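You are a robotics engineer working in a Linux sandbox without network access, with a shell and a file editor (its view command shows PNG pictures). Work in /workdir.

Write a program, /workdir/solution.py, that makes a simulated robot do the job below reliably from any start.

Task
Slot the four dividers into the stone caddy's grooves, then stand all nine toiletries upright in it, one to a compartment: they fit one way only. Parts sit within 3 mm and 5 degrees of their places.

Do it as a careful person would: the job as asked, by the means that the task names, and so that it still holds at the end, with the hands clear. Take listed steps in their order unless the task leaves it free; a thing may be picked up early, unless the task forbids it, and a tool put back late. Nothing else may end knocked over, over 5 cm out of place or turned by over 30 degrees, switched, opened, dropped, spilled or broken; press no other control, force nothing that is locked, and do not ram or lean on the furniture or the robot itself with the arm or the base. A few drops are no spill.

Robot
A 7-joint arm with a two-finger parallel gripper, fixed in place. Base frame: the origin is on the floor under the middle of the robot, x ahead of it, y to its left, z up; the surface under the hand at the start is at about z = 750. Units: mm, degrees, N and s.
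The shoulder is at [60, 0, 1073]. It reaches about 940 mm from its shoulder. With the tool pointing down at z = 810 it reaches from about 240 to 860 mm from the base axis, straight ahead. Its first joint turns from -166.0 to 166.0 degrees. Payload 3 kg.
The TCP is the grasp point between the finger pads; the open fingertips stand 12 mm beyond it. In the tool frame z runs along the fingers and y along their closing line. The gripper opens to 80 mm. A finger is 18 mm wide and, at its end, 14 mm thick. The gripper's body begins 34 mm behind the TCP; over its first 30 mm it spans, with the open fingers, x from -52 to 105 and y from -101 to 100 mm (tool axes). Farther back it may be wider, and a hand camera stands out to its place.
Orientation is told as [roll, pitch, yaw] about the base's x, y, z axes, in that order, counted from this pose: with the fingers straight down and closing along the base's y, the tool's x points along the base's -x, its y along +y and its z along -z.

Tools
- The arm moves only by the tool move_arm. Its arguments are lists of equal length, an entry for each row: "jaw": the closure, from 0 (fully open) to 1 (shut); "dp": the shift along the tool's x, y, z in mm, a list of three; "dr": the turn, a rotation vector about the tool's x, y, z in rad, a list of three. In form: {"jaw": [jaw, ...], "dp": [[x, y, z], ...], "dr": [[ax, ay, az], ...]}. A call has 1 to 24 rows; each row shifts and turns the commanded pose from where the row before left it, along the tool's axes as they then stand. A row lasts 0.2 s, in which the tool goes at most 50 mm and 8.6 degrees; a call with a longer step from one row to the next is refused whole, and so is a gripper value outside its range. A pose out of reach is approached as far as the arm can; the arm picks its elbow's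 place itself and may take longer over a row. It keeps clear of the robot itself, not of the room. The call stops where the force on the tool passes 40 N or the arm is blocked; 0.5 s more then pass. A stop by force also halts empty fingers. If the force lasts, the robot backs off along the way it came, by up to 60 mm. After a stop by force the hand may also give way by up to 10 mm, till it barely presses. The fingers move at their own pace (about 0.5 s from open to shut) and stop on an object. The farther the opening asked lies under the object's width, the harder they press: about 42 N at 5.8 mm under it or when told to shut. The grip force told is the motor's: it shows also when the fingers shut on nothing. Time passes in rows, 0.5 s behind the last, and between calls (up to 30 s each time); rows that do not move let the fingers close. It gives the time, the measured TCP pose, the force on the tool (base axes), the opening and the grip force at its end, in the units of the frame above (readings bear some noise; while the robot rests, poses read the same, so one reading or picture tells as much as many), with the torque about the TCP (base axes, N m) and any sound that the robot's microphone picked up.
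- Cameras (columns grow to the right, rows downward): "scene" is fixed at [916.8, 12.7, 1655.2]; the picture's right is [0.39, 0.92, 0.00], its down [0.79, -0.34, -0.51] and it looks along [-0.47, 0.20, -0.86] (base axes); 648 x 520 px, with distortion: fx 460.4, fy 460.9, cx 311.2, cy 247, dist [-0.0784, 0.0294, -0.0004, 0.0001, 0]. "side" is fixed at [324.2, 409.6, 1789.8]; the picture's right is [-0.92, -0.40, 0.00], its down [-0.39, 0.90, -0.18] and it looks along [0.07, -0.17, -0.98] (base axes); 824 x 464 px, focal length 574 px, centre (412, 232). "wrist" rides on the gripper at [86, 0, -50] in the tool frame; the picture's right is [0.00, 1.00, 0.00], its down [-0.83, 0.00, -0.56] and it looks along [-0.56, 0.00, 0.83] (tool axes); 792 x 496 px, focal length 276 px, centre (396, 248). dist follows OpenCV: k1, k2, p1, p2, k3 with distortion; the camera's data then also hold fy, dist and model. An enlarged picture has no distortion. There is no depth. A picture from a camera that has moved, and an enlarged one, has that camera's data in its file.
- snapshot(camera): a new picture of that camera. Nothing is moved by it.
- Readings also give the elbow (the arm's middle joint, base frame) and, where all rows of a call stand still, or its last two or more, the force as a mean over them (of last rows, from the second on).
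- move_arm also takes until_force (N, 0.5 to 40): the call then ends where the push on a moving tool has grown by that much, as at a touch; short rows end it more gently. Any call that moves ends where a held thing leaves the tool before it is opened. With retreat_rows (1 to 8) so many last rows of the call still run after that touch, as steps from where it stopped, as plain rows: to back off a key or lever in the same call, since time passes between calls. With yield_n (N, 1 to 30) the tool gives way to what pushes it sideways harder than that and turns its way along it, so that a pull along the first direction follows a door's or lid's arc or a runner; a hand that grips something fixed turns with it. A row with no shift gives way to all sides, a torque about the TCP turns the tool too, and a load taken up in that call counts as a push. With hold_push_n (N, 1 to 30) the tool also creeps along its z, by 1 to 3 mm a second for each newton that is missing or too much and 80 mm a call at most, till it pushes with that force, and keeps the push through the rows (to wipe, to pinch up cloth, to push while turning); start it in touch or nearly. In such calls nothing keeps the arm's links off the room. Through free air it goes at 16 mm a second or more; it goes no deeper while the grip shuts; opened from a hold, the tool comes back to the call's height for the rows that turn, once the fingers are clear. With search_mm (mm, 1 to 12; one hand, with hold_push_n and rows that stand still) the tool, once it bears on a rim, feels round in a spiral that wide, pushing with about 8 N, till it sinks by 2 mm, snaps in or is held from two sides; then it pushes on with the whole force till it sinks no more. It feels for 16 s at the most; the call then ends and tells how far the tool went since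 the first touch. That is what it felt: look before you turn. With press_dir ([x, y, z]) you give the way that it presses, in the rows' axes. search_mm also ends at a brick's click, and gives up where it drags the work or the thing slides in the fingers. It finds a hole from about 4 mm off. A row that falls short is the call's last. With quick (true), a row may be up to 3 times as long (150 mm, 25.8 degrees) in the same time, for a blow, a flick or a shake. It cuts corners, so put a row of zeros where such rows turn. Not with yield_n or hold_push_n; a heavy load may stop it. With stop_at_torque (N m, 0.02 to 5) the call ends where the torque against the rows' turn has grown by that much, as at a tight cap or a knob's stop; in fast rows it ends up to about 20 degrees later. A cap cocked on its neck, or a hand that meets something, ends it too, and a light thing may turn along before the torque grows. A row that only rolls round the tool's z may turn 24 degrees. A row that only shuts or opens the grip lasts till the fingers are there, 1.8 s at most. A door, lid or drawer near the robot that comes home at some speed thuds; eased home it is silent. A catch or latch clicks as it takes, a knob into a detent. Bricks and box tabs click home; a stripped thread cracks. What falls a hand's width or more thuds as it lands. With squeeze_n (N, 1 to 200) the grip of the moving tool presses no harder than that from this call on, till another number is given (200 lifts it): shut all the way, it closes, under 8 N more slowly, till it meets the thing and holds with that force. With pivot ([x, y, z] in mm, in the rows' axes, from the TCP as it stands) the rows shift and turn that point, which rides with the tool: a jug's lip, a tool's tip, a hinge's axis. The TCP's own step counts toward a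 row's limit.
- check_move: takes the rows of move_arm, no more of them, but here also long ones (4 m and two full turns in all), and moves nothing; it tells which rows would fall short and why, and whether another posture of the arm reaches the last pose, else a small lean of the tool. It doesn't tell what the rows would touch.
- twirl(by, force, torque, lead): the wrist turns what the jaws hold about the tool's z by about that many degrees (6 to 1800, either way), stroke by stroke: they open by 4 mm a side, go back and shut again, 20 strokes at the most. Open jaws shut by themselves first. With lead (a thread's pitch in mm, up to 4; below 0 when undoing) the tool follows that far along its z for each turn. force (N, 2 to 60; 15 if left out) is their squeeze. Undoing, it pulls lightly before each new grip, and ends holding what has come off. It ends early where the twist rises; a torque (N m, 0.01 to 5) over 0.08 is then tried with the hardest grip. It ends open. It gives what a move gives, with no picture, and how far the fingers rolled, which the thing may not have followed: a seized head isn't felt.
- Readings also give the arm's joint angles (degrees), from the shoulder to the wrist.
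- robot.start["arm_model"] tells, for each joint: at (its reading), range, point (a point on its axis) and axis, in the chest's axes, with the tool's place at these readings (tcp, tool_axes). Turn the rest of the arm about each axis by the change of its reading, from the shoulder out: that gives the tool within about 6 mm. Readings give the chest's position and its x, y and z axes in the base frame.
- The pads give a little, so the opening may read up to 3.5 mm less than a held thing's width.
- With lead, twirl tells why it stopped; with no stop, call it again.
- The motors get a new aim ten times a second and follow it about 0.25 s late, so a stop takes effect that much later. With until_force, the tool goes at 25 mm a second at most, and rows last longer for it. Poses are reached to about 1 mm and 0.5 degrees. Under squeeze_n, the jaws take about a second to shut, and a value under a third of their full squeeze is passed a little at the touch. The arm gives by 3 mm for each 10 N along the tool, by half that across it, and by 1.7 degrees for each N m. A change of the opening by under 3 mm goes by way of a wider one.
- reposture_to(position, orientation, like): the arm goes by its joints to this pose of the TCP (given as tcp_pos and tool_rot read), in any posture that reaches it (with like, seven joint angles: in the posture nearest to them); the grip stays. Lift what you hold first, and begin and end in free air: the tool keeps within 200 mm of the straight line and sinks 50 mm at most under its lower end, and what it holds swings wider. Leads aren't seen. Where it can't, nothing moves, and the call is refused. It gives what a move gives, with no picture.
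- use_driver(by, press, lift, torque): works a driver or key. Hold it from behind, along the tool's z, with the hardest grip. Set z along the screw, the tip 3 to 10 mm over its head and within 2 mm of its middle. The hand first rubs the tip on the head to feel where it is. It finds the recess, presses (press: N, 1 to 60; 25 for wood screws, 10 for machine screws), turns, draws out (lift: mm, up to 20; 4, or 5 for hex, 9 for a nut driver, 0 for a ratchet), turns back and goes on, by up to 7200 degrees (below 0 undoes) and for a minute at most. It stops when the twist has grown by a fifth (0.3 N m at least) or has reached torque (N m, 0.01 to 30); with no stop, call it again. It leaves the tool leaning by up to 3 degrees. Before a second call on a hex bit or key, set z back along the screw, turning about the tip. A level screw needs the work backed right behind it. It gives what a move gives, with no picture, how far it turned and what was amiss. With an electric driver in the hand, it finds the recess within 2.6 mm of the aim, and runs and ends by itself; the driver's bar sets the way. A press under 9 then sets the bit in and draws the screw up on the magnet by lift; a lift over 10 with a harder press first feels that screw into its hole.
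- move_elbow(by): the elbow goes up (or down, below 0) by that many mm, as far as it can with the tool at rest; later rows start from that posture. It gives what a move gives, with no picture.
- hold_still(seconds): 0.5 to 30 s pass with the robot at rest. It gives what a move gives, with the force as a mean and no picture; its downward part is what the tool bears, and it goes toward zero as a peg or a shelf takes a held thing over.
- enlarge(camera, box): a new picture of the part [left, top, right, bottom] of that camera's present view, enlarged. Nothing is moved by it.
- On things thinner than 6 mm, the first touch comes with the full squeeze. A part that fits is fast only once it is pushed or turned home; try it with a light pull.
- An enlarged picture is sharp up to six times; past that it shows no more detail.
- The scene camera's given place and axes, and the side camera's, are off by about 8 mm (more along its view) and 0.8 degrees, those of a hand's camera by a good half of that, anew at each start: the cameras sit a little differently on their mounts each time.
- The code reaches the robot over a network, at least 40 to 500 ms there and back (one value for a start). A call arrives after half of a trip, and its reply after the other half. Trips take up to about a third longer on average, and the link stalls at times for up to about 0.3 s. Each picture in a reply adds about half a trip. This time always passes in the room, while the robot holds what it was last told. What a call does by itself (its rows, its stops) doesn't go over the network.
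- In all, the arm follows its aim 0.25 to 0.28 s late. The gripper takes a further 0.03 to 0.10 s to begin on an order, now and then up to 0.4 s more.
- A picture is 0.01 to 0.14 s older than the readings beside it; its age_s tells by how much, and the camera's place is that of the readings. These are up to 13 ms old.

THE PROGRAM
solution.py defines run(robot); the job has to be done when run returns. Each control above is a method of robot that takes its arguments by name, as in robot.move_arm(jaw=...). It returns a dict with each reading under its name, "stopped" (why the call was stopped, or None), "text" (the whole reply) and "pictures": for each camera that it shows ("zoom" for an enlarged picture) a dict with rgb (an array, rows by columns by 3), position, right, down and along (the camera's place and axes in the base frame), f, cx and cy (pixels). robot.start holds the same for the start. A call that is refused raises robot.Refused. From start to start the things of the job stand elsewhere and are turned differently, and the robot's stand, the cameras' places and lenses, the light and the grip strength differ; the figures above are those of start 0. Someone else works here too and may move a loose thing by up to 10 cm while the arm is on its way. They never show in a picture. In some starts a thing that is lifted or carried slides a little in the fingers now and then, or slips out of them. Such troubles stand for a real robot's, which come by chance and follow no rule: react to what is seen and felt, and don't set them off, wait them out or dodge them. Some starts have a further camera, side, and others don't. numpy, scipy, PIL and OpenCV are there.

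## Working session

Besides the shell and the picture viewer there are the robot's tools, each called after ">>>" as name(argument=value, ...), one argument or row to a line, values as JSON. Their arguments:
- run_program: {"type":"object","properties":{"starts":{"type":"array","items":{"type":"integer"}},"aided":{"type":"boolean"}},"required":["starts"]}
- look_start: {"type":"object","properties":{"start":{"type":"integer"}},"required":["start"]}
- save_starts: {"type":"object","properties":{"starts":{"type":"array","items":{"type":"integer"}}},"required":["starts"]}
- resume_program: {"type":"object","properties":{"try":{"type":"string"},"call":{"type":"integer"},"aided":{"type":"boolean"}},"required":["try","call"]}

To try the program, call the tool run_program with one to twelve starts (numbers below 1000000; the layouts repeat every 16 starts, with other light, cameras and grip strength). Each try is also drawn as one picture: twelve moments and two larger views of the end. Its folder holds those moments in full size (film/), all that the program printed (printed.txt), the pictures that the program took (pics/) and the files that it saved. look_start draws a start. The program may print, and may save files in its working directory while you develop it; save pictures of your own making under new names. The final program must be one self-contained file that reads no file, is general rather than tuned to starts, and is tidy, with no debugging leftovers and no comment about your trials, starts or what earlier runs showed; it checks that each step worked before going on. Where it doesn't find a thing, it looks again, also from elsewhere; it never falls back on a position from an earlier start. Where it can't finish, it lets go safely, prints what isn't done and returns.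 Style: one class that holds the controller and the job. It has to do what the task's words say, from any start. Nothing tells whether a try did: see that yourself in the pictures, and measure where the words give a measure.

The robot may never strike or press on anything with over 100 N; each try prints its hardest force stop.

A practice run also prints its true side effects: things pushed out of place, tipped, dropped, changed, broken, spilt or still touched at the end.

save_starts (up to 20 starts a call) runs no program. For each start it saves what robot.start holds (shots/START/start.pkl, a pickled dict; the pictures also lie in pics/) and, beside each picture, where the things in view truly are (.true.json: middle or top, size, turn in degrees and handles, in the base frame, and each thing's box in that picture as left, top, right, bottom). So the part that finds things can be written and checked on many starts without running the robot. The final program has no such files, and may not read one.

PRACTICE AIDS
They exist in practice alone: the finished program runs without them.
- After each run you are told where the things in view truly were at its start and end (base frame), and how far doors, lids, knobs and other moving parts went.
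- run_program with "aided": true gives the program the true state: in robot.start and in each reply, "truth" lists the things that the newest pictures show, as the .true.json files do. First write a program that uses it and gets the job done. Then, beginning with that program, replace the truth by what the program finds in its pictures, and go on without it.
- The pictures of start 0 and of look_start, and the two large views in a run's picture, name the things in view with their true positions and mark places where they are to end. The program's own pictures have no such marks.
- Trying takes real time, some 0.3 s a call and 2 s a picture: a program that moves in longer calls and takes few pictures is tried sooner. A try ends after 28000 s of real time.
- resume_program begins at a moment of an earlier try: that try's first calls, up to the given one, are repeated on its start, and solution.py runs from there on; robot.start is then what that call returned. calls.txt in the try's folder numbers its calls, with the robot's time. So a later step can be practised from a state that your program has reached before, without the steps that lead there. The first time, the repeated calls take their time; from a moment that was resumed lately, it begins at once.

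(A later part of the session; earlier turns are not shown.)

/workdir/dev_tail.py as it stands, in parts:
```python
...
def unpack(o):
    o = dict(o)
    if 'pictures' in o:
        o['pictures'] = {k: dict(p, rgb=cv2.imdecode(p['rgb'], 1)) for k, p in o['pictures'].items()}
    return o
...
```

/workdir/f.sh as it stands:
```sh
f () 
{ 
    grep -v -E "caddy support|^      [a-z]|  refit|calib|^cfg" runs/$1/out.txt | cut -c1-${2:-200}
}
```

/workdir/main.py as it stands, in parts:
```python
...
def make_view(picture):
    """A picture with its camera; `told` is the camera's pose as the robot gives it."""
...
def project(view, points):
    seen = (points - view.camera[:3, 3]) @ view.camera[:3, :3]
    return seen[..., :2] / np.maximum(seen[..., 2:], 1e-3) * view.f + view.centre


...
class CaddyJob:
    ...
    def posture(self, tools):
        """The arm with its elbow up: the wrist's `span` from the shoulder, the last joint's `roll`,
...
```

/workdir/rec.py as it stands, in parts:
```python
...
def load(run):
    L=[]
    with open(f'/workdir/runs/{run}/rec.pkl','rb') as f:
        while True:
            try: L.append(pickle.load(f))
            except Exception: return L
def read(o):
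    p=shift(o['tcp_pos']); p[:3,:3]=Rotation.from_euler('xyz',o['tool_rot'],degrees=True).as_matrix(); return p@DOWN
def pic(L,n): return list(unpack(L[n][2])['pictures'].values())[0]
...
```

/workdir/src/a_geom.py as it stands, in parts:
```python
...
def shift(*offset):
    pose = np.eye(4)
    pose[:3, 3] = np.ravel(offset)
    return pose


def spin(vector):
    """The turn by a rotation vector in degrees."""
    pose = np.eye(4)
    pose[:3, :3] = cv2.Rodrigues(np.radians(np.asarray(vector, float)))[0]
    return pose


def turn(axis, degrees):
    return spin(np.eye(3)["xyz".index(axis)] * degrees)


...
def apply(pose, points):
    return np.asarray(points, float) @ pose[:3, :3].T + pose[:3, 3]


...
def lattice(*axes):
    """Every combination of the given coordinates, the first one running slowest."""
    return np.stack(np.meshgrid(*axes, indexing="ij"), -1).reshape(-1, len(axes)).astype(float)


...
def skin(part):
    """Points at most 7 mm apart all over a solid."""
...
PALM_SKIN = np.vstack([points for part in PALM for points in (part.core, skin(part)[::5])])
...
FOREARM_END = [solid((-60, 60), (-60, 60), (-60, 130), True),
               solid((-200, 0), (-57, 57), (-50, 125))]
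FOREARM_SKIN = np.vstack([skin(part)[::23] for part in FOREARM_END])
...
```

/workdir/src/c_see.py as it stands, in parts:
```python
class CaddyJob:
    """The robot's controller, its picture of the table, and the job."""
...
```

>>> run_program(
  starts=[54,56,57,58,59,61,62,63],
  aided=true,
)

```text
start 54: the program ran to its end; ended at 1134 s after 676 calls; force stops 0; side effects: none; picture: runs/017_start54/film.png
truly, at the start (base frame, mm): long divider middle [418.0, 192.0, 774.0], turned -45.0 degrees; short divider middle [559.0, 50.0, 774.0], turned 135.0 degrees; long divider middle [589.0, 80.0, 774.0], turned 135.0 degrees; short divider middle [448.0, 222.0, 774.0], turned -45.0 degrees; cold cream jar middle [791.0, 104.0, 784.0], turned -69.0 degrees; lip balm middle [332.0, 289.0, 791.0], turned 151.0 degrees; soap carton middle [477.0, 363.0, 794.0], turned -30.0 degrees; cotton bud box middle [794.0, -73.0, 790.0], turned -13.0 degrees; nail polish middle [678.0, -78.0, 799.0], turned 104.0 degrees; scent bottle middle [254.0, 376.0, 771.0], turned 146.0 degrees; rose water bottle middle [771.0, 283.0, 801.0], turned -174.0 degrees; talc tin middle [382.0, 364.0, 816.0], turned -151.0 degrees; hair oil bottle middle [380.0, 521.0, 810.0], turned 81.0 degrees; right wardrobe door middle [144.0, 767.0, 1231.0], turned to 0.0 degrees (shut 0.0, open 86.0)
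truly, at the end (base frame, mm): long divider middle [580.0, 212.0, 784.0], turned -45.0 degrees; short divider middle [632.0, 209.0, 784.0], turned 45.0 degrees; long divider middle [611.0, 243.0, 784.0], turned -45.0 degrees; short divider middle [587.0, 255.0, 784.0], turned 45.0 degrees; cold cream jar middle [636.0, 259.0, 794.0], turned -51.0 degrees; lip balm middle [609.0, 159.0, 801.0], turned 153.0 degrees; soap carton middle [671.0, 223.0, 804.0], turned -45.0 degrees; cotton bud box middle [596.0, 299.0, 809.0], turned -45.0 degrees; nail polish middle [636.0, 188.0, 809.0], turned 135.0 degrees; scent bottle middle [533.0, 236.0, 814.0], turned -45.0 degrees; rose water bottle middle [574.0, 196.0, 820.0], turned 135.0 degrees; talc tin middle [600.0, 223.0, 826.0], turned 135.0 degrees; hair oil bottle middle [559.0, 263.0, 829.0], turned 55.0 degrees; stone caddy middle [605.0, 237.0, 779.0], turned -45.0 degrees; black work board middle [569.0, 202.0, 760.0], turned -45.0 degrees; cutlery drawer middle [539.0, 306.0, 638.0], slid to 0.0 (shut 0.0, open 310.0)
truly, parts that move: right wardrobe door turns from 0 (shut) to 86 (open) degrees: 0 at the start, 0 to 0 on the way, 0 at the end; cutlery drawer slides from 0 (shut) to 310 (open) mm: 0 at the start, 0 to 0 on the way, 0 at the end; sundries drawer slides from 0 (shut) to 310 (open) mm: 0 at the start, 0 to 0 on the way, 0 at the end
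Setback: the cotton bud box isn't clear to take where it was seen.
Done: four dividers and nine toiletries are in the caddy.
calls 676 pics 99 sim 1133.5 real 945 cpu 40

start 56: the program ran to its end; ended at 1212 s after 676 calls; force stops 0; side effects: none; picture: runs/017_start56/film.png
truly, at the start (base frame, mm): long divider middle [160.0, 481.0, 774.0], turned 0.0 degrees; short divider middle [360.0, 481.0, 774.0], turned 180.0 degrees; long divider middle [360.0, 523.0, 774.0], turned 180.0 degrees; short divider middle [160.0, 523.0, 774.0], turned 0.0 degrees; cold cream jar middle [425.0, 572.0, 784.0], turned -155.0 degrees; lip balm middle [-86.0, 478.0, 782.0], turned 77.0 degrees; soap carton middle [19.0, 608.0, 794.0], turned -99.0 degrees; cotton bud box middle [527.0, 649.0, 799.0], turned -164.0 degrees; nail polish middle [430.0, 645.0, 799.0], turned -85.0 degrees; scent bottle middle [2.0, 532.0, 804.0], turned -56.0 degrees; rose water bottle middle [412.0, 802.0, 762.0], turned 160.0 degrees; talc tin middle [90.0, 662.0, 816.0], turned -177.0 degrees; hair oil bottle middle [32.0, 459.0, 819.0], turned 81.0 degrees
truly, at the end (base frame, mm): long divider middle [260.0, 610.0, 784.0], turned 0.0 degrees; short divider middle [299.0, 645.0, 784.0], turned 90.0 degrees; long divider middle [260.0, 654.0, 784.0], turned 0.0 degrees; short divider middle [235.0, 645.0, 784.0], turned 90.0 degrees; cold cream jar middle [269.0, 683.0, 794.0], turned -143.0 degrees; lip balm middle [317.0, 593.0, 801.0], turned 42.0 degrees; soap carton middle [318.0, 683.0, 804.0], turned 180.0 degrees; cotton bud box middle [210.0, 683.0, 809.0], turned 180.0 degrees; nail polish middle [317.0, 632.0, 809.0], turned 1.0 degrees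; scent bottle middle [210.0, 594.0, 814.0], turned 0.0 degrees; rose water bottle middle [267.0, 594.0, 820.0], turned -1.0 degrees; talc tin middle [266.0, 631.0, 826.0], turned 179.0 degrees; hair oil bottle middle [211.0, 632.0, 829.0], turned 63.0 degrees; stone caddy middle [260.0, 645.0, 779.0], turned 0.0 degrees; black work board middle [260.0, 595.0, 760.0], turned 0.0 degrees; kettle lid middle [203.0, 991.0, 925.0], turned 77.0 degrees
Setback: the rose water bottle slipped out of the fingers.
Done: four dividers and nine toiletries are in the caddy.
calls 676 pics 101 sim 1211.0 real 995 cpu 37

start 57: the program ran to its end; ended at 1245 s after 720 calls; force stops 1, the hardest at 40 N; side effects: none; picture: runs/017_start57/film.png
truly, at the start (base frame, mm): long divider middle [418.0, 263.0, 774.0], turned -45.0 degrees; short divider middle [559.0, 121.0, 774.0], turned 135.0 degrees; long divider middle [589.0, 151.0, 774.0], turned 135.0 degrees; short divider middle [447.0, 292.0, 774.0], turned -45.0 degrees; cold cream jar middle [696.0, 26.0, 784.0], turned -51.0 degrees; lip balm middle [349.0, 533.0, 763.0], turned 39.0 degrees; soap carton middle [438.0, 375.0, 794.0], turned 139.0 degrees; cotton bud box middle [760.0, 193.0, 799.0], turned -163.0 degrees; nail polish middle [820.0, 149.0, 799.0], turned 1.0 degrees; scent bottle middle [322.0, 379.0, 804.0], turned 104.0 degrees; rose water bottle middle [695.0, 433.0, 801.0], turned -28.0 degrees; talc tin middle [553.0, 423.0, 816.0], turned -134.0 degrees; hair oil bottle middle [419.0, 439.0, 819.0], turned 73.0 degrees; black work board middle [569.0, 272.0, 760.0], turned -45.0 degrees; stone caddy middle [604.0, 308.0, 779.0], turned -45.0 degrees
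truly, at the end (base frame, mm): long divider middle [580.0, 283.0, 784.0], turned -45.0 degrees; short divider middle [632.0, 280.0, 784.0], turned 45.0 degrees; long divider middle [611.0, 314.0, 784.0], turned -45.0 degrees; short divider middle [587.0, 326.0, 784.0], turned 45.0 degrees; cold cream jar middle [636.0, 330.0, 794.0], turned -21.0 degrees; lip balm middle [609.0, 231.0, 801.0], turned 58.0 degrees; soap carton middle [673.0, 294.0, 804.0], turned 135.0 degrees; cotton bud box middle [596.0, 369.0, 809.0], turned 135.0 degrees; nail polish middle [635.0, 258.0, 809.0], turned -48.0 degrees; scent bottle middle [533.0, 307.0, 814.0], turned 135.0 degrees; rose water bottle middle [573.0, 267.0, 820.0], turned -46.0 degrees; talc tin middle [599.0, 294.0, 826.0], turned -45.0 degrees; hair oil bottle middle [561.0, 334.0, 829.0], turned 62.0 degrees; stone caddy middle [604.0, 308.0, 779.0], turned -45.0 degrees; black work board middle [569.0, 272.0, 760.0], turned -45.0 degrees; kettle lid middle [809.0, 593.0, 925.0], turned 32.0 degrees
truly, parts that move: right wardrobe door turns from 0 (shut) to 86 (open) degrees: 0 at the start, 0 to 0 on the way, 0 at the end
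Done: four dividers and nine toiletries are in the caddy.
calls 720 pics 103 sim 1244.9 real 1019 cpu 39

start 58: the program ran to its end; ended at 1597 s after 859 calls; force stops 0; side effects: none; picture: runs/017_start58/film.png
truly, at the start (base frame, mm): long divider middle [559.0, 333.0, 774.0], turned -45.0 degrees; short divider middle [701.0, 192.0, 774.0], turned 135.0 degrees; long divider middle [730.0, 222.0, 774.0], turned 135.0 degrees; short divider middle [589.0, 363.0, 774.0], turned -45.0 degrees; cold cream jar middle [826.0, 135.0, 784.0], turned 70.0 degrees; lip balm middle [500.0, 434.0, 791.0], turned -17.0 degrees; soap carton middle [612.0, 563.0, 794.0], turned 17.0 degrees; cotton bud box middle [924.0, 59.0, 790.0], turned 58.0 degrees; nail polish middle [932.0, 256.0, 799.0], turned -153.0 degrees; scent bottle middle [517.0, 523.0, 804.0], turned 71.0 degrees; rose water bottle middle [787.0, 530.0, 801.0], turned 118.0 degrees; talc tin middle [591.0, 468.0, 816.0], turned 99.0 degrees; hair oil bottle middle [408.0, 541.0, 810.0], turned -169.0 degrees
truly, at the end (base frame, mm): long divider middle [752.0, 385.0, 784.0], turned -45.0 degrees; short divider middle [774.0, 351.0, 784.0], turned 45.0 degrees; long divider middle [721.0, 354.0, 784.0], turned -45.0 degrees; short divider middle [728.0, 397.0, 784.0], turned 45.0 degrees; cold cream jar middle [778.0, 400.0, 794.0], turned 12.0 degrees; lip balm middle [750.0, 302.0, 801.0], turned -24.0 degrees; soap carton middle [813.0, 365.0, 804.0], turned -45.0 degrees; cotton bud box middle [737.0, 440.0, 809.0], turned 135.0 degrees; nail polish middle [777.0, 329.0, 809.0], turned -46.0 degrees; scent bottle middle [674.0, 377.0, 814.0], turned 135.0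 degrees; rose water bottle middle [714.0, 337.0, 820.0], turned -45.0 degrees; talc tin middle [741.0, 365.0, 826.0], turned 135.0 degrees; hair oil bottle middle [702.0, 405.0, 829.0], turned 168.0 degrees; stone caddy middle [746.0, 379.0, 779.0], turned -45.0 degrees; black work board middle [711.0, 343.0, 760.0], turned -45.0 degrees; cutlery drawer middle [680.0, 447.0, 638.0], slid to 0.0 (shut 0.0, open 310.0)
truly, parts that move: cutlery drawer slides from 0 (shut) to 310 (open) mm: 0 at the start, 0 to 0 on the way, 0 at the end; sundries drawer slides from 0 (shut) to 310 (open) mm: 0 at the start, 0 to 0 on the way, 0 at the end
Setback: the lip balm slipped out of the fingers.
Setback: the nail polish slipped out of the fingers.
Setback: the arm didn't get there (None).
Setback: the rose water bottle slipped out of the fingers.
Setback: the talc tin slipped out of the fingers.
Done: four dividers and nine toiletries are in the caddy.
calls 859 pics 146 sim 1596.0 real 1203 cpu 50

start 59: the program ran to its end; ended at 1638 s after 838 calls; force stops 8, the hardest at 40 N; side effects: none; picture: runs/017_start59/film.png
truly, at the start (base frame, mm): long divider middle [453.0, 227.0, 774.0], turned -45.0 degrees; short divider middle [595.0, 86.0, 774.0], turned 135.0 degrees; long divider middle [624.0, 116.0, 774.0], turned 135.0 degrees; short divider middle [483.0, 257.0, 774.0], turned -45.0 degrees; cold cream jar middle [720.0, 160.0, 784.0], turned 102.0 degrees; lip balm middle [374.0, 309.0, 791.0], turned -152.0 degrees; soap carton middle [507.0, 316.0, 794.0], turned 108.0 degrees; cotton bud box middle [824.0, 116.0, 799.0], turned -173.0 degrees; nail polish middle [807.0, -36.0, 790.0], turned 69.0 degrees; scent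 bottle middle [515.0, 398.0, 804.0], turned -140.0 degrees; rose water bottle middle [688.0, 426.0, 801.0], turned 0.0 degrees; talc tin middle [307.0, 434.0, 807.0], turned 35.0 degrees; hair oil bottle middle [331.0, 510.0, 768.0], turned -134.0 degrees; black work board middle [604.0, 237.0, 760.0], turned -45.0 degrees; stone caddy middle [640.0, 272.0, 779.0], turned -45.0 degrees
truly, at the end (base frame, mm): long divider middle [615.0, 247.0, 784.0], turned -45.0 degrees; short divider middle [668.0, 245.0, 784.0], turned 45.0 degrees; long divider middle [647.0, 279.0, 784.0], turned -45.0 degrees; short divider middle [622.0, 290.0, 784.0], turned 45.0 degrees; cold cream jar middle [672.0, 295.0, 794.0], turned 135.0 degrees; lip balm middle [644.0, 196.0, 801.0], turned -171.0 degrees; soap carton middle [708.0, 259.0, 804.0], turned 135.0 degrees; cotton bud box middle [633.0, 335.0, 809.0], turned 135.0 degrees; nail polish middle [672.0, 222.0, 809.0], turned 136.0 degrees; scent bottle middle [569.0, 272.0, 814.0], turned 134.0 degrees; rose water bottle middle [609.0, 232.0, 820.0], turned -45.0 degrees; talc tin middle [636.0, 259.0, 826.0], turned -46.0 degrees; hair oil bottle middle [596.0, 299.0, 829.0], turned -63.0 degrees; stone caddy middle [640.0, 273.0, 779.0], turned -45.0 degrees; black work board middle [605.0, 237.0, 760.0], turned -45.0 degrees; kettle lid middle [844.0, 558.0, 925.0], turned 32.0 degrees
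truly, parts that move: cutlery drawer slides from 0 (shut) to 310 (open) mm: 0 at the start, 0 to 0 on the way, 0 at the end
't get there (stopped in row 17: the force on the tool passed its limit at 40 N (the read
Setback: the arm didn't get there (stopped in row 12: the force on the tool passed its limit at 40 N (the read
Setback: the arm didn't get there (stopped in row 17: the force on the tool passed its limit at 40 N (the read
Setback: the arm didn't get there (None).
Setback: the arm didn't get there (None).
Done: four dividers and nine toiletries are in the caddy.
calls 838 pics 158 sim 1637.7 real 1277 cpu 61

start 61: the program ran to its end; ended at 1159 s after 660 calls; force stops 0; side effects: none; picture: runs/017_start61/film.png
truly, at the start (base frame, mm): long divider middle [489.0, 333.0, 774.0], turned -45.0 degrees; short divider middle [630.0, 192.0, 774.0], turned 135.0 degrees; long divider middle [660.0, 221.0, 774.0], turned 135.0 degrees; short divider middle [518.0, 363.0, 774.0], turned -45.0 degrees; cold cream jar middle [935.0, 116.0, 775.0], turned -128.0 degrees; lip balm middle [435.0, 441.0, 791.0], turned -111.0 degrees; soap carton middle [462.0, 527.0, 794.0], turned 153.0 degrees; cotton bud box middle [790.0, 152.0, 799.0], turned 56.0 degrees; nail polish middle [740.0, 251.0, 799.0], turned 62.0 degrees; scent bottle middle [301.0, 527.0, 795.0], turned -65.0 degrees; rose water bottle middle [904.0, 223.0, 810.0], turned 31.0 degrees; talc tin middle [536.0, 413.0, 816.0], turned 32.0 degrees; hair oil bottle middle [379.0, 610.0, 810.0], turned -130.0 degrees
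truly, at the end (base frame, mm): long divider middle [682.0, 385.0, 784.0], turned -45.0 degrees; short divider middle [658.0, 396.0, 784.0], turned 45.0 degrees; long divider middle [651.0, 354.0, 784.0], turned -45.0 degrees; short divider middle [703.0, 351.0, 784.0], turned 45.0 degrees; cold cream jar middle [705.0, 401.0, 794.0], turned -155.0 degrees; lip balm middle [680.0, 302.0, 801.0], turned -132.0 degrees; soap carton middle [742.0, 365.0, 804.0], turned -45.0 degrees; cotton bud box middle [667.0, 441.0, 809.0], turned 135.0 degrees; nail polish middle [706.0, 329.0, 809.0], turned 136.0 degrees; scent bottle middle [604.0, 378.0, 814.0], turned -47.0 degrees; rose water bottle middle [644.0, 338.0, 820.0], turned -45.0 degrees; talc tin middle [671.0, 364.0, 826.0], turned -45.0 degrees; hair oil bottle middle [630.0, 405.0, 829.0], turned -150.0 degrees; stone caddy middle [675.0, 378.0, 779.0], turned -45.0 degrees; black work board middle [640.0, 343.0, 760.0], turned -45.0 degrees; kettle lid middle [880.0, 664.0, 925.0], turned 32.0 degrees
truly, parts that move: cutlery drawer slides from 0 (shut) to 310 (open) mm: 0 at the start, 0 to 0 on the way, 0 at the end
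Done: four dividers and nine toiletries are in the caddy.
calls 660 pics 91 sim 1158.1 real 915 cpu 28

start 62: the program ran to its end; ended at 1053 s after 667 calls; force stops 0; side effects: none; picture: runs/017_start62/film.png
truly, at the start (base frame, mm): long divider middle [524.0, 227.0, 774.0], turned -45.0 degrees; short divider middle [665.0, 86.0, 774.0], turned 135.0 degrees; long divider middle [695.0, 116.0, 774.0], turned 135.0 degrees; short divider middle [554.0, 257.0, 774.0], turned -45.0 degrees; cold cream jar middle [754.0, -19.0, 784.0], turned -63.0 degrees; lip balm middle [436.0, 500.0, 782.0], turned 76.0 degrees; soap carton middle [480.0, 553.0, 785.0], turned 46.0 degrees; cotton bud box middle [868.0, 166.0, 799.0], turned -178.0 degrees; nail polish middle [962.0, -12.0, 790.0], turned -115.0 degrees; scent bottle middle [336.0, 404.0, 795.0], turned -125.0 degrees; rose water bottle middle [772.0, 402.0, 801.0], turned 111.0 degrees; talc tin middle [636.0, 410.0, 816.0], turned -40.0 degrees; hair oil bottle middle [571.0, 352.0, 819.0], turned 62.0 degrees; right wardrobe door middle [250.0, 802.0, 1231.0], turned to 0.0 degrees (shut 0.0, open 86.0)
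truly, at the end (base frame, mm): long divider middle [716.0, 278.0, 784.0], turned -45.0 degrees; short divider middle [738.0, 244.0, 784.0], turned 45.0 degrees; long divider middle [685.0, 247.0, 784.0], turned -45.0 degrees; short divider middle [692.0, 290.0, 784.0], turned 45.0 degrees; cold cream jar middle [743.0, 295.0, 794.0], turned -40.0 degrees; lip balm middle [715.0, 196.0, 801.0], turned 38.0 degrees; soap carton middle [778.0, 260.0, 804.0], turned -45.0 degrees; cotton bud box middle [702.0, 335.0, 809.0], turned -45.0 degrees; nail polish middle [741.0, 223.0, 809.0], turned -47.0 degrees; scent bottle middle [638.0, 272.0, 814.0], turned 135.0 degrees; rose water bottle middle [679.0, 232.0, 820.0], turned 136.0 degrees; talc tin middle [706.0, 258.0, 826.0], turned -45.0 degrees; hair oil bottle middle [666.0, 299.0, 829.0], turned 61.0 degrees; stone caddy middle [710.0, 272.0, 779.0], turned -45.0 degrees; black work board middle [675.0, 237.0, 760.0], turned -45.0 degrees; cutlery drawer middle [645.0, 341.0, 638.0], slid to 0.0 (shut 0.0, open 310.0)
truly, parts that move: right wardrobe door turns from 0 (shut) to 86 (open) degrees: 0 at the start, 0 to 0 on the way, 0 at the end; cutlery drawer slides from 0 (shut) to 310 (open) mm: 0 at the start, 0 to 0 on the way, 0 at the end; sundries drawer slides from 0 (shut) to 310 (open) mm: 0 at the start, 0 to 0 on the way, 0 at the end
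Done: four dividers and nine toiletries are in the caddy.
calls 667 pics 98 sim 1052.5 real 894 cpu 32

start 63: the program ran to its end; ended at 1653 s after 856 calls; force stops 0; side effects: none; picture: runs/017_start63/film.png
truly, at the start (base frame, mm): long divider middle [524.0, 298.0, 774.0], turned -45.0 degrees; short divider middle [665.0, 157.0, 774.0], turned 135.0 degrees; long divider middle [695.0, 186.0, 774.0], turned 135.0 degrees; short divider middle [554.0, 328.0, 774.0], turned -45.0 degrees; cold cream jar middle [777.0, 87.0, 784.0], turned 53.0 degrees; lip balm middle [422.0, 498.0, 782.0], turned 11.0 degrees; soap carton middle [573.0, 417.0, 794.0], turned 35.0 degrees; cotton bud box middle [890.0, 185.0, 799.0], turned 164.0 degrees; nail polish middle [841.0, 135.0, 799.0], turned -62.0 degrees; scent bottle middle [457.0, 591.0, 795.0], turned 36.0 degrees; rose water bottle middle [645.0, 496.0, 810.0], turned 27.0 degrees; talc tin middle [453.0, 411.0, 816.0], turned 166.0 degrees; hair oil bottle middle [485.0, 638.0, 769.0], turned 34.0 degrees
truly, at the end (base frame, mm): long divider middle [686.0, 318.0, 784.0], turned -45.0 degrees; short divider middle [738.0, 315.0, 784.0], turned 45.0 degrees; long divider middle [717.0, 349.0, 784.0], turned -45.0 degrees; short divider middle [693.0, 360.0, 784.0], turned 45.0 degrees; cold cream jar middle [743.0, 365.0, 794.0], turned 68.0 degrees; lip balm middle [715.0, 266.0, 801.0], turned -15.0 degrees; soap carton middle [778.0, 330.0, 804.0], turned 135.0 degrees; cotton bud box middle [702.0, 406.0, 809.0], turned 135.0 degrees; nail polish middle [742.0, 293.0, 809.0], turned -46.0 degrees; scent bottle middle [640.0, 342.0, 814.0], turned -45.0 degrees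; rose water bottle middle [681.0, 302.0, 820.0], turned -45.0 degrees; talc tin middle [707.0, 329.0, 826.0], turned 135.0 degrees; hair oil bottle middle [665.0, 369.0, 829.0], turned -14.0 degrees; stone caddy middle [711.0, 343.0, 779.0], turned -45.0 degrees; black work board middle [675.0, 308.0, 760.0], turned -45.0 degrees; kettle lid middle [915.0, 629.0, 925.0], turned 32.0 degrees
Setback: the cotton bud box slipped out of the fingers.
Setback: the cotton bud box slipped out of the fingers.
Setback: the rose water bottle slipped out of the fingers.
Setback: the hair oil bottle slipped out of the fingers.
Done: four dividers and nine toiletries are in the caddy.
calls 856 pics 147 sim 1652.4 real 1282 cpu 59
```

```bash
cd /workdir; ls runs/017_start59; . ./f.sh; f 017_start59 230 | grep -n -E -B6 -A3 "STOP|Setback" | cut -c1-260 | head -120
```

```text
calls.txt
close_734.pkl
film
film.png
out.txt
pics
plan_609.pkl
plan_734.pkl
plan_765.pkl
printed.txt
rec.pkl
seek_633.pkl
seek_642.pkl
seek_653.pkl
seek_662.pkl
seek_671.pkl
seek_680.pkl
seek_689.pkl
seek_698.pkl
seek_707.pkl
seek_716.pkl
seek_726.pkl
solution.py
18-#188 p34 t361 MOVE short divider to [-25.   0.  10.] up 1.0 cost 1.3 tilt 1/0 w 4/16 tcp [-14.   0.  26.] cpu 0
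19-#202 p37 t389   grip 0.92 d [-0.5  0.3  0.3] [-0.   0.   0.1] w 3.3 F [-0.4 -0.3  0.3]  0.2 ERR [ 0.3  0.1 -0.8] ttilt 180
20-#207 p40 t396   hold True 0.76 0.72 0.73 0.78  89.9 ERR [ 0.6 -0.1 -0.8] ttilt 180
21-#233 p40 t443   lower True steps 24 off [-0.9 -0.4  0.1] F [-0.2 -0.4  2.2] maxlat 2.0 maxT 0.21 HOPS [((27.2), [-1.1, -1.7, 3.2], [0.16, -0.14, 0.02])]
22-#237 p41 t449 MOVE cold cream jar to [ 7. 38. 10.] up 1.0 cost 1.5 tilt 0/0 w 51/63 tcp [ 0.  0. 48.] cpu 1
23-#243 p43 t463   NOT THERE None
24:Setback: the cold cream jar isn't clear to take where it was seen.
25-#253 p46 t483 survey lip =0.83 soap=0.90 cott=0.93 nail=0.75 scen=0.74 rose=0.73 talc=0.76 hair=0.66 F:cold=0.95
26-#253 p46 t483 MOVE cold cream jar to [ 7. 38. 10.] up 1.0 cost 1.6 tilt 0/0 w 51/63 tcp [-0. -0. 48.] cpu 1
27-#266 p49 t507   grip 0.95 d [ 0.5  0.2 -0.4] [-0.   0.3  0. ] w 50.3 F [-0.1 -0.  -0.1]  44.0 ERR [ 0.1  0.4 -0.4] ttilt 0
--
56-#565 p85 t1044 MOVE talc tin to [  7. -13.  10.] up 1.0 cost 1.6 tilt 0/0 w 26/38 tcp [ -0.  -0. 112.] cpu 0
57-#578 p88 t1065   grip 0.85 d [-0.7  0.2  0.1] [-0.1 -0.2 -0. ] w 25.3 F [-0.3 -0.4 -0.1]  79.7 ERR [ 0.8 -0.1 -0.9] ttilt 0
58-#582 p89 t1075   hold True 0.82 0.62  0.4 ERR [ 0.2  0.2 -0.6] ttilt 0
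59-#605 p89 t1116   lower True steps 21 off [-0.1  0.3 -0.1] F [-0.7  0.   4. ] maxlat 0.7 maxT 0.07  
60-#609 p90 t1122 MOVE hair oil bottle to [-365.  -102.     9.5] up 0.0 cost 76.6 tilt 0/0 w 37/49 tcp [-0.  0. 48.] cpu 2
61-#622 p93 t1149   grip 0.67 d [-0.2  0.2 -0.1] [-0. -0.  0.] w 35.4 F [-0.3 -0.   0.1]  -89.3 ERR [ 0.4 -0.5 -0.4] ttilt 90
62:   #623 STOP stopped in row 9: the held thing left the tool F [0.3, 0.7, 0.2] w 0.4
63:Setback: the hair oil bottle slipped out of the fingers.
64:   #636 STOP stopped in row 18: the arm was blocked F [0.0, 0.4, -0.4] w 79.9
65:Setback: the arm didn't get there (stopped in row 18: the arm was blocked; the commanded pose is now the measured one).
66:   #647 STOP stopped in row 2: the force on the tool passed its limit at 40 N (the readings are from after the stop) F [4.0, -3.2, 3.8] w 79.9
67:Setback: the arm didn't get there (stopped in row 2: the force on the tool passed its limit at 40 N (the readings are from after the stop); the commanded pose is now the measured one).
68:   #656 STOP stopped in row 15: the force on the tool passed its limit at 40 N (the readings are from after the stop) F [-1.2, 0.4, 0.4] w 79.9
69:Setback: the arm didn't get there (stopped in row 15: the force on the tool passed its limit at 40 N (the readings are from after the stop); the commanded pose is now the measured one).
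70:   #665 STOP stopped in row 15: the force on the tool passed its limit at 40 N (the readings are from after the stop) F [-0.5, -0.6, 0.2] w 79.9
71:Setback: the arm didn't get there (stopped in row 15: the force on the tool passed its limit at 40 N (the readings are from after the stop); the commanded pose is now the measured one).
72:   #674 STOP stopped in row 16: the force on the tool passed its limit at 40 N (the readings are from after the stop) F [0.7, -0.8, -0.3] w 79.9
73:Setback: the arm didn't get there (stopped in row 16: the force on the tool passed its limit at 40 N (the readings are from after the stop); the commanded pose is now the measured one).
74:   #683 STOP stopped in row 15: the force on the tool passed its limit at 40 N (the readings are from after the stop) F [-0.8, 0.8, 0.4] w 79.9
75:Setback: the arm didn't get there (stopped in row 15: the force on the tool passed its limit at 40 N (the readings are from after the stop); the commanded pose is now the measured one).
76:   #692 STOP stopped in row 17: the force on the tool passed its limit at 40 N (the readings are from after the stop) F [1.0, -1.5, 0.0] w 79.9
77:Setback: the arm didn't get there (stopped in row 17: the force on the tool passed its limit at 40 N (the readings are from after the stop); the commanded pose is now the measured one).
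78:   #701 STOP stopped in row 12: the force on the tool passed its limit at 40 N (the readings are from after the stop) F [0.6, 0.6, 0.4] w 79.9
79:Setback: the arm didn't get there (stopped in row 12: the force on the tool passed its limit at 40 N (the readings are from after the stop); the commanded pose is now the measured one).
80:   #710 STOP stopped in row 17: the force on the tool passed its limit at 40 N (the readings are from after the stop) F [-0.9, 0.1, 0.2] w 79.9
81:Setback: the arm didn't get there (stopped in row 17: the force on the tool passed its limit at 40 N (the readings are from after the stop); the commanded pose is now the measured one).
82:Setback: the arm didn't get there (None).
83:Setback: the arm didn't get there (None).
84-#734 p141 t1436   closely hair oil bottle True guess [-386.7  -47.6    6.4] tilt 89.8 yaw 91.0 ERR [ 0.5  2.9 -3.5] ttilt 90 -> [-385.1  -49.2    9.3] tilt 90.0 yaw 90.6 ERR [ 0.6  0.7 -0.6] ttilt 90 True
85-#734 p141 t1436   seek hair oil bottle [-385.1  -49.2    9.3] tilt 90.0 yaw 90.6 ERR [ 0.6  0.7 -0.6] ttilt 90 cpu 5
86-#734 p141 t1436 survey F:hair=0.68
```

```bash
cd /workdir && cat rec.py; cat > /tmp/q.py <<'EOF'
import sys; sys.path.insert(0,'/workdir')
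from rec import *
from main import *
np.set_printoptions(precision=0,suppress=True,linewidth=200)
L=load(sys.argv[1])
for n in range(int(sys.argv[2]),int(sys.argv[3])):
    name,k,o=L[n]
    if name=='move_arm': print(n,len(k['jaw']),np.array(o['tcp_pos']),np.array(o['tool_rot']),'J',np.array(o['joint angles']),'E',np.array(o['elbow']),'t%.0f'%o['time'],(o['stopped'] or '')[:60])
    else: print(n,name)
EOF
python3 /tmp/q.py 017_start59 622 700
```

```text
import pickle,numpy as np,cv2,mont,sys
from solution import *
def load(run):
    L=[]
    with open(f'/workdir/runs/{run}/rec.pkl','rb') as f:
        while True:
            try: L.append(pickle.load(f))
            except Exception: return L
def read(o):
    p=shift(o['tcp_pos']); p[:3,:3]=Rotation.from_euler('xyz',o['tool_rot'],degrees=True).as_matrix(); return p@DOWN
def pic(L,n): return list(unpack(L[n][2])['pictures'].values())[0]
def draw(j,view,th,pose,col=(0,255,0),im=None):
    im=view.rgb.astype(np.uint8).copy() if im is None else im
    if im.mean()<70: im[:]=(255*(im/255.)**0.7).astype(np.uint8)
    for part,pts,nr in visible_outlines(view,th,pose,1.5,j.screens(view,th)):
        for p in project(view,pts): cv2.circle(im,(int(p[0]*8),int(p[1]*8)),6,col,-1,cv2.LINE_AA,3)
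    return im
622 enlarge
623 10 [341. 502. 826.] [  0.   0. 136.] J [ 52.  27.   9. 121.  -8.  32. -70.] E [ 186.  178. 1317.] t1152 stopped in row 9: the held thing left the tool; the commande
624 2 [341. 502. 825.] [  0.   0. 136.] J [ 52.  27.   9. 121.  -8.  32. -70.] E [ 186.  178. 1317.] t1154 
625 12 [342. 502. 915.] [  0.   0. 136.] J [ 49.  17.  12. 121.  -5.  42. -72.] E [ 158.  139. 1352.] t1157 
626 2 [342. 502. 915.] [  0.   0. 136.] J [ 49.  17.  12. 121.  -5.  42. -72.] E [ 158.  139. 1352.] t1158 
627 2 [342. 502. 915.] [  0.   0. 136.] J [ 49.  17.  12. 121.  -5.  42. -72.] E [ 158.  139. 1352.] t1160 
628 18 [ 577.  209. 1087.] [-0. 15. 45.] J [ 30.  10.  -7. 102.  -4.  83. -20.] E [ 178.   59. 1374.] t1164 
629 snapshot
630 10 [ 413.  371. 1087.] [-0. 15. 45.] J [ 42.   2.   5. 111.   0.  82.   2.] E [ 124.   69. 1387.] t1168 
631 snapshot
632 16 [ 740.   48. 1086.] [ 0. 15. 45.] J [ 17.  34. -15.  66.  -1.  91. -41.] E [ 298.   48. 1288.] t1172 
633 snapshot
634 21 [336. 487. 932.] [  0. -10. -23.] J [ 57.  13.   6. 125. -17.  43.  98.] E [ 136.  127. 1363.] t1180 
635 enlarge
636 19 [425. 558. 938.] [ 2. 17. 63.] J [ 46.  41.  16.  77. -10.  81.  -0.] E [ 232.  208. 1258.] t1186 stopped in row 18: the arm was blocked; the commanded pose i
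637 15 [ 576.  209. 1088.] [ 0. 15. 45.] J [ 20.  10.   4. 102.  -6.  83. -19.] E [ 183.   54. 1370.] t1190 
638 snapshot
639 10 [ 414.  372. 1088.] [ 0. 15. 45.] J [ 31.   2.  15. 111.  -0.  82.   2.] E [ 128.   67. 1383.] t1193 
640 snapshot
641 16 [ 740.   46. 1088.] [-0. 15. 45.] J [  8.  34.  -2.  66.  -9.  92. -38.] E [ 302.   29. 1293.] t1198 
642 snapshot
643 21 [334. 485. 932.] [  0. -10. -23.] J [ 45.  13.  18. 125. -20.  44. 100.] E [ 144.  120. 1365.] t1205 
644 enlarge
645 19 [422. 571. 938.] [ 2. 18. 65.] J [ 40.  46.  26.  71. -17.  86.   2.] E [ 252.  209. 1239.] t1210 
646 enlarge
647 8 [417. 570. 938.] [ 4. 18. 65.] J [ 39.  45.  27.  74. -16.  84.   2.] E [ 250.  201. 1246.] t1212 stopped in row 2: the force on the tool passed its limit at 
648 15 [ 574.  209. 1094.] [-1. 16. 44.] J [  9.   9.  16. 101.  -9.  84. -17.] E [ 185.   42. 1373.] t1216 
649 snapshot
650 10 [ 414.  374. 1091.] [-1. 15. 44.] J [ 21.   3.  26. 110.  -1.  83.   3.] E [ 130.   65. 1385.] t1219 
651 snapshot
652 16 [ 737.   47. 1089.] [-0. 15. 45.] J [  2.  33.   8.  67. -14.  92. -35.] E [ 301.   18. 1293.] t1224 
653 snapshot
654 21 [336. 487. 931.] [  0. -10. -24.] J [ 37.  14.  26. 124. -23.  44. 102.] E [ 157.  119. 1360.] t1231 
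655 enlarge
656 19 [413. 565. 938.] [ 1. 10. 54.] J [ 29.  40.  37.  86. -22.  72.  16.] E [ 259.  167. 1273.] t1236 stopped in row 15: the force on the tool passed its limit at
657 15 [ 574.  208. 1091.] [-1. 15. 44.] J [ -3.  10.  29. 102. -10.  84. -16.] E [ 189.   34. 1375.] t1239 
658 snapshot
659 10 [ 413.  372. 1089.] [-0. 15. 44.] J [  9.   3.  38. 110.  -1.  82.   3.] E [ 131.   60. 1385.] t1243 
660 snapshot
661 16 [ 739.   47. 1090.] [ 0. 15. 45.] J [ -7.  35.  22.  66. -21.  94. -32.] E [ 310.    1. 1291.] t1247 
662 snapshot
663 21 [336. 486. 929.] [  0. -10. -23.] J [ 25.  16.  38. 124. -29.  46. 106.] E [ 174.  109. 1359.] t1255 
664 enlarge
665 19 [411. 564. 936.] [ 1.  9. 53.] J [ 22.  43.  46.  89. -28.  70.  21.] E [ 277.  154. 1263.] t1259 stopped in row 15: the force on the tool passed its limit at
666 15 [ 575.  210. 1090.] [-0. 15. 45.] J [-16.  13.  44. 101. -13.  85. -13.] E [ 198.   19. 1368.] t1263 
667 snapshot
668 10 [ 413.  373. 1088.] [-0. 15. 45.] J [ -5.   4.  53. 110.  -3.  82.   4.] E [ 139.   61. 1385.] t1266 
669 snapshot
670 16 [ 739.   45. 1088.] [ 0. 15. 45.] J [-15.  38.  34.  65. -28.  96. -29.] E [ 313.  -20. 1282.] t1271 
671 snapshot
672 21 [335. 485. 931.] [  0. -10. -23.] J [ 17.  18.  47. 124. -32.  47. 108.] E [ 188.  101. 1356.] t1278 
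673 enlarge
674 19 [416. 568. 938.] [ 2. 13. 57.] J [ 21.  50.  52.  80. -34.  81.  19.] E [ 294.  162. 1238.] t1283 stopped in row 16: the force on the tool passed its limit at
675 15 [ 575.  209. 1090.] [-1. 15. 45.] J [-30.  17.  61. 101. -19.  86.  -9.] E [ 210.   -1. 1363.] t1287 
676 snapshot
677 10 [ 414.  373. 1089.] [-0. 15. 45.] J [-20.   7.  69. 110.  -6.  82.   7.] E [ 150.   50. 1385.] t1290 
678 snapshot
679 16 [ 737.   46. 1087.] [-0. 15. 45.] J [-21.  41.  45.  66. -34.  98. -26.] E [ 316.  -35. 1274.] t1295 
680 snapshot
681 21 [335. 486. 933.] [  0. -10. -24.] J [ 12.  20.  53. 124. -35.  49. 110.] E [ 199.   95. 1356.] t1302 
682 enlarge
683 19 [411. 564. 937.] [ 2.  8. 52.] J [ 15.  49.  57.  89. -38.  73.  27.] E [ 301.  133. 1250.] t1306 stopped in row 15: the force on the tool passed its limit at
684 15 [ 574.  210. 1092.] [-1. 16. 44.] J [-36.  22.  70. 100. -24.  88.  -5.] E [ 225.  -26. 1357.] t1310 
685 snapshot
686 10 [ 413.  373. 1089.] [-0. 15. 44.] J [-30.  14.  82. 110. -12.  84.  12.] E [ 178.   27. 1378.] t1314 
687 snapshot
688 16 [ 738.   47. 1089.] [-0. 15. 45.] J [-24.  44.  52.  65. -39. 100. -23.] E [ 318.  -45. 1266.] t1318 
689 snapshot
690 21 [334. 486. 932.] [ -0. -10. -23.] J [ 10.  21.  54. 123. -36.  50. 111.] E [ 205.   95. 1350.] t1326 
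691 enlarge
692 19 [418. 569. 939.] [ 2. 15. 60.] J [ 20.  55.  57.  77. -39.  86.  18.] E [ 303.  161. 1219.] t1330 stopped in row 17: the force on the tool passed its limit at
693 15 [ 574.  209. 1091.] [-0. 15. 44.] J [-39.  25.  73. 100. -26.  89.  -4.] E [ 230.  -34. 1351.] t1334 
694 snapshot
695 10 [ 414.  373. 1089.] [-0. 15. 44.] J [-31.  17.  84. 110. -15.  84.  14.] E [ 188.   18. 1372.] t1337 
696 snapshot
697 16 [ 738.   46. 1089.] [-0. 15. 45.] J [-25.  44.  54.  64. -41. 100. -23.] E [ 320.  -47. 1264.] t1342 
698 snapshot
699 21 [334. 486. 932.] [  0. -10. -23.] J [ 10.  21.  54. 123. -37.  50. 111.] E [ 202.   94. 1348.] t1349 
```

View /workdir/runs/017_start59/film.png

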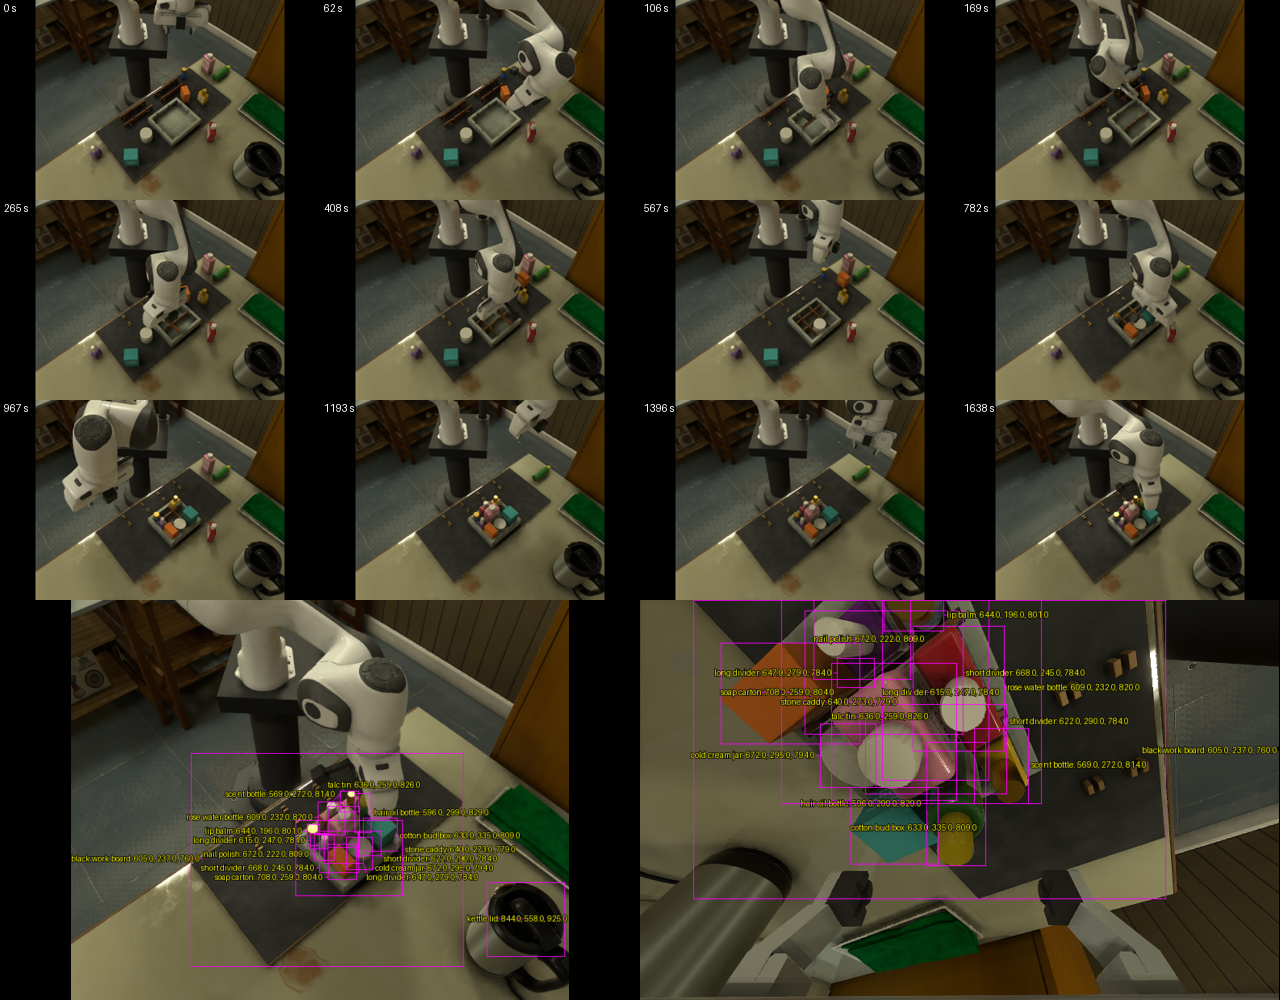

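```bash
cd /workdir && cat > /tmp/q2.py <<'EOF'
import sys; sys.path.insert(0,'/workdir')
from rec import *
np.set_printoptions(precision=0,suppress=True,linewidth=200)
L=load(sys.argv[1]); st=unpack(L[0][2])
class R: start=st
j=CaddyJob(R); cad=shift(*eval(sys.argv[2]),759)@turn('z',float(sys.argv[3])); j.caddy=cad
am=st['arm_model']; chest=shift(st['chest position'])
def frames(q):
    T=np.eye(4); out=[]
    for a,p,ax,qq in zip(am['at'],am['point'],am['axis'],q):
        T=T@shift(p)@spin(np.array(ax)*(qq-a))@shift(-np.array(p)); out.append(chest@T)
    return out
for n in map(int,sys.argv[4:]):
    o=L[n][2]; F=frames(o['joint angles']); tool=read(o)
    w=apply(F[4],am['point'][5]); h=F[4][:3,:3]@am['axis'][5]; f=F[4][:3,:3]@am['axis'][4]
    P=j.posture(tool).forearm
    fr=np.eye(4); s=np.sign(h@P[:3,2]); fr[:3,:]=np.stack([f,np.cross(s*h,f),s*h,w],-1)
    loc=lambda p:apply(inv(cad),p)
    def ext(p): p=loc(p); return p[p[:,0].argmin()]
    print(n,'tcp',loc(tool[:3,3]),'wrist',loc(w),'model',loc(P[:3,3]),'hinge',(inv(cad)@fr)[:3,2].round(2)*100,(inv(cad)@P)[:3,2].round(2)*100,'ext true',ext(apply(fr,np.vstack([skin(p) for p in FOREARM_END]))),'model',ext(apply(P,FOREARM_SKIN)),'palm',ext(apply(tool,PALM_SKIN)),o['force'])
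EOF
python3 /tmp/q2.py 017_start59 640,272 -45 636 645 647 656 665 674 683 692 701 710; . ./f.sh; f 017_start57 230 | grep -n -E -B4 -A3 "STOP|Setback" | cut -c1-260 | head -30;  f 017_start58 230 | grep -n -E -B6 -A3 "get there" | cut -c1-260 | head -40; ls runs/017_start59/film
```

```text
636 tcp [-354.   50.  179.] wrist [-343.   30.  402.] model [-351.   28.  403.] hinge [-96. -29.   2.] [-98. -21.  -0.] ext true [-484.   50.  402.] model [-490.   58.  387.] palm [-471.   85.  291.] [0.0, 0.4, -0.4]
645 tcp [-365.   57.  179.] wrist [-350.   45.  403.] model [-362.   40.  404.] hinge [-93. -36.   5.] [-98. -22.  -0.] ext true [-493.   54.  404.] model [-502.   69.  391.] palm [-483.   90.  292.] [-0.5, -21.0, 3.7]
647 tcp [-368.   53.  180.] wrist [-347.   39.  403.] model [-360.   35.  404.] hinge [-93. -35.   7.] [-98. -21.   2.] ext true [-490.   48.  400.] model [-499.   65.  393.] palm [-483.   87.  294.] [4.0, -3.2, 3.8]
656 tcp [-368.   47.  179.] wrist [-333.    6.  397.] model [-352.   -1.  398.] hinge [-90. -42.   7.] [-98. -20.   3.] ext true [-476.    5.  395.] model [-491.   29.  382.] palm [-477.   84.  298.] [-1.2, 0.4, 0.4]
665 tcp [-368.   45.  177.] wrist [-326.   -0.  393.] model [-351.   -9.  395.] hinge [-87. -48.   7.] [-98. -20.   3.] ext true [-469.  -11.  393.] model [-490.   20.  377.] palm [-476.   81.  298.] [-0.5, -0.6, 0.2]
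674 tcp [-367.   51.  179.] wrist [-326.   26.  398.] model [-354.   15.  401.] hinge [-86. -50.  10.] [-98. -20.   2.] ext true [-469.   12.  402.] model [-494.   45.  387.] palm [-479.   89.  296.] [0.7, -0.8, -0.3]
683 tcp [-369.   45.  178.] wrist [-317.    1.  393.] model [-350.  -12.  395.] hinge [-83. -55.   8.] [-98. -19.   4.] ext true [-459.  -22.  399.] model [-489.   18.  378.] palm [-475.   72.  236.] [-0.8, 0.8, 0.4]
692 tcp [-367.   53.  180.] wrist [-326.   35.  400.] model [-356.   23.  403.] hinge [-84. -53.  11.] [-98. -21.   2.] ext true [-468.   16.  403.] model [-496.   53.  390.] palm [-480.   89.  296.] [1.0, -1.5, 0.0]
701 tcp [-370.   31.  176.] wrist [-314.  -32.  385.] model [-349.  -49.  385.] hinge [-78. -62.   2.] [-98. -22.   1.] ext true [-453.  -66.  385.] model [-488.  -24.  361.] palm [-474.    3.  238.] [0.6, 0.6, 0.4]
710 tcp [-368.   52.  180.] wrist [-325.   33.  400.] model [-355.   21.  402.] hinge [-84. -54.  12.] [-98. -20.   3.] ext true [-467.   12.  404.] model [-495.   51.  390.] palm [-480.   89.  297.] [-0.9, 0.1, 0.2]
15-#172 p34 t302   grip 0.82 d [-1.  -0.2  0.2] [ 0. -0. -0.] w 36.8 F [ 0.  -0.2  1.5]  91.2 ERR [-0.6 -0.1 -0.9] ttilt 0
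16-#176 p35 t312   hold True 0.81 0.78  -180.0 ERR [-0.3 -0.2 -0.3] ttilt 0
17-#186 p35 t333   lower True steps 8 off [ 0.  -0.1  0. ] F [ 0.7 -0.9  5.7] maxlat 1.2 maxT 0.12  
18-#190 p36 t339 MOVE short divider to [-25.   0.  10.] up 1.0 cost 4.2 tilt 10/10 w 4/16 tcp [-14.   0.  26.] cpu 0
19:   #204 STOP stopped in row 1: the force on the tool passed its limit at 40 N (the readings are from after the stop) F [0.5, -0.6, -0.2] w 3.8
20-#206 p39 t367   grip 0.67 d [ 0.1 -0.2  0.6] [ 0.  0. -0.] w 3.7 F [0.  0.1 0. ]  -0.1 ERR [-0.1 -0.2 -0.9] ttilt 180
21-#209 p40 t374   hold True 0.78 0.78  89.6 ERR [ 0.6 -0.2 -1.1] ttilt 180
22-#232 p40 t413   lower True steps 21 off [ 0.1  0.  -0.3] F [-0.4 -1.7  4.2] maxlat 3.2 maxT 0.12  
63-#581 p97 t1084 MOVE scent bottle to [-50. -51.  10.] up 1.0 cost 0.3 tilt 0/0 w 18/30 tcp [-0. -0. 78.] cpu 0
64-#594 p100 t1105   grip 0.73 d [-0.1 -0.3  0.4] [ 0.1 -0.1 -0. ] w 17.2 F [-0.1 -0.4 -0.1]  116.2 ERR [ 0.5 -0.2 -0.6] ttilt 0
65-#597 p101 t1112   hold True 0.69 0.65  -179.9 ERR [ 0.5  0.5 -1. ] ttilt 0
66-#620 p101 t1150   lower True steps 21 off [-0.   0.1 -0.3] F [-0.8  1.   4.2] maxlat 1.3 maxT 0.06  
67-#624 p102 t1157 MOVE rose water bottle to [-245. -110.    0.] up 1.0 cost 50.9 tilt 38/38 w 20/32 tcp [  0.  -0. 100.] cpu 0
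68-#638 p105 t1181   grip 0.43 d [ 0.4 -0.   0.4] [ 0.  -0.2 -0. ] w 19.3 F [-0.   0.3  0. ]  162.5 ERR [-0.4  0.3 -0.9] ttilt 0
69:Setback: the arm didn't get there (None).
70-#641 p106 t1188   hold True 0.52 0.55  142.6 ERR [-0.9 -0.4 -1.5] ttilt 36
71-#643 p107 t1192   hold True 0.52 0.55  90.0 ERR [ 0.6 -0.1 -1.3] ttilt 0
72-#653 p107 t1214   lower True steps 8 off [-0.4  0.6 -0.3] F [ 0.3 -1.   6.4] maxlat 1.1 maxT 0.09  
00_0s.png
01_62s.png
02_106s.png
03_169s.png
04_265s.png
05_408s.png
06_567s.png
07_782s.png
08_967s.png
09_1193s.png
10_1396s.png
11_1638s.png
```

```bash
cd /workdir && cat > /tmp/q3.py <<'EOF'
import sys; sys.path.insert(0,'/workdir')
from rec import *
L=load('017_start59'); cad=shift(640,272,759)@turn('z',-45)
ims=[]
def dr(p):
    v=make_view(p); im=(255*(np.asarray(p['rgb'])/255.)**0.6).astype(np.uint8).copy()
    im=cv2.resize(im,None,fx=1.5,fy=1.5)
    for u,c in ((-450,(255,0,0)),(-470,(0,255,0)),(-490,(0,128,255)),(-510,(255,255,0))):
        pts=np.vstack([lattice([u],np.arange(-200,300,10),[-9]),lattice([u],[40],np.arange(0,330,10))])
        P=apply(cad,pts); ok=(P-v.camera[:3,3])@v.camera[:3,2]>30
        for q in project(v,P[ok]): cv2.circle(im,(int(q[0]*1.5),int(q[1]*1.5)),1,c,-1)
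    return im
ims=[dr(pic(L,n)) for n in (631,)]+[dr(p) for k,p in unpack(L[0][2])['pictures'].items() if k!='wrist']
print(len(ims))
for i,im in enumerate(ims): cv2.imwrite(f'/workdir/v/w{i}.png',im[...,::-1])
EOF
python3 /tmp/q3.py
```

```text
3
```

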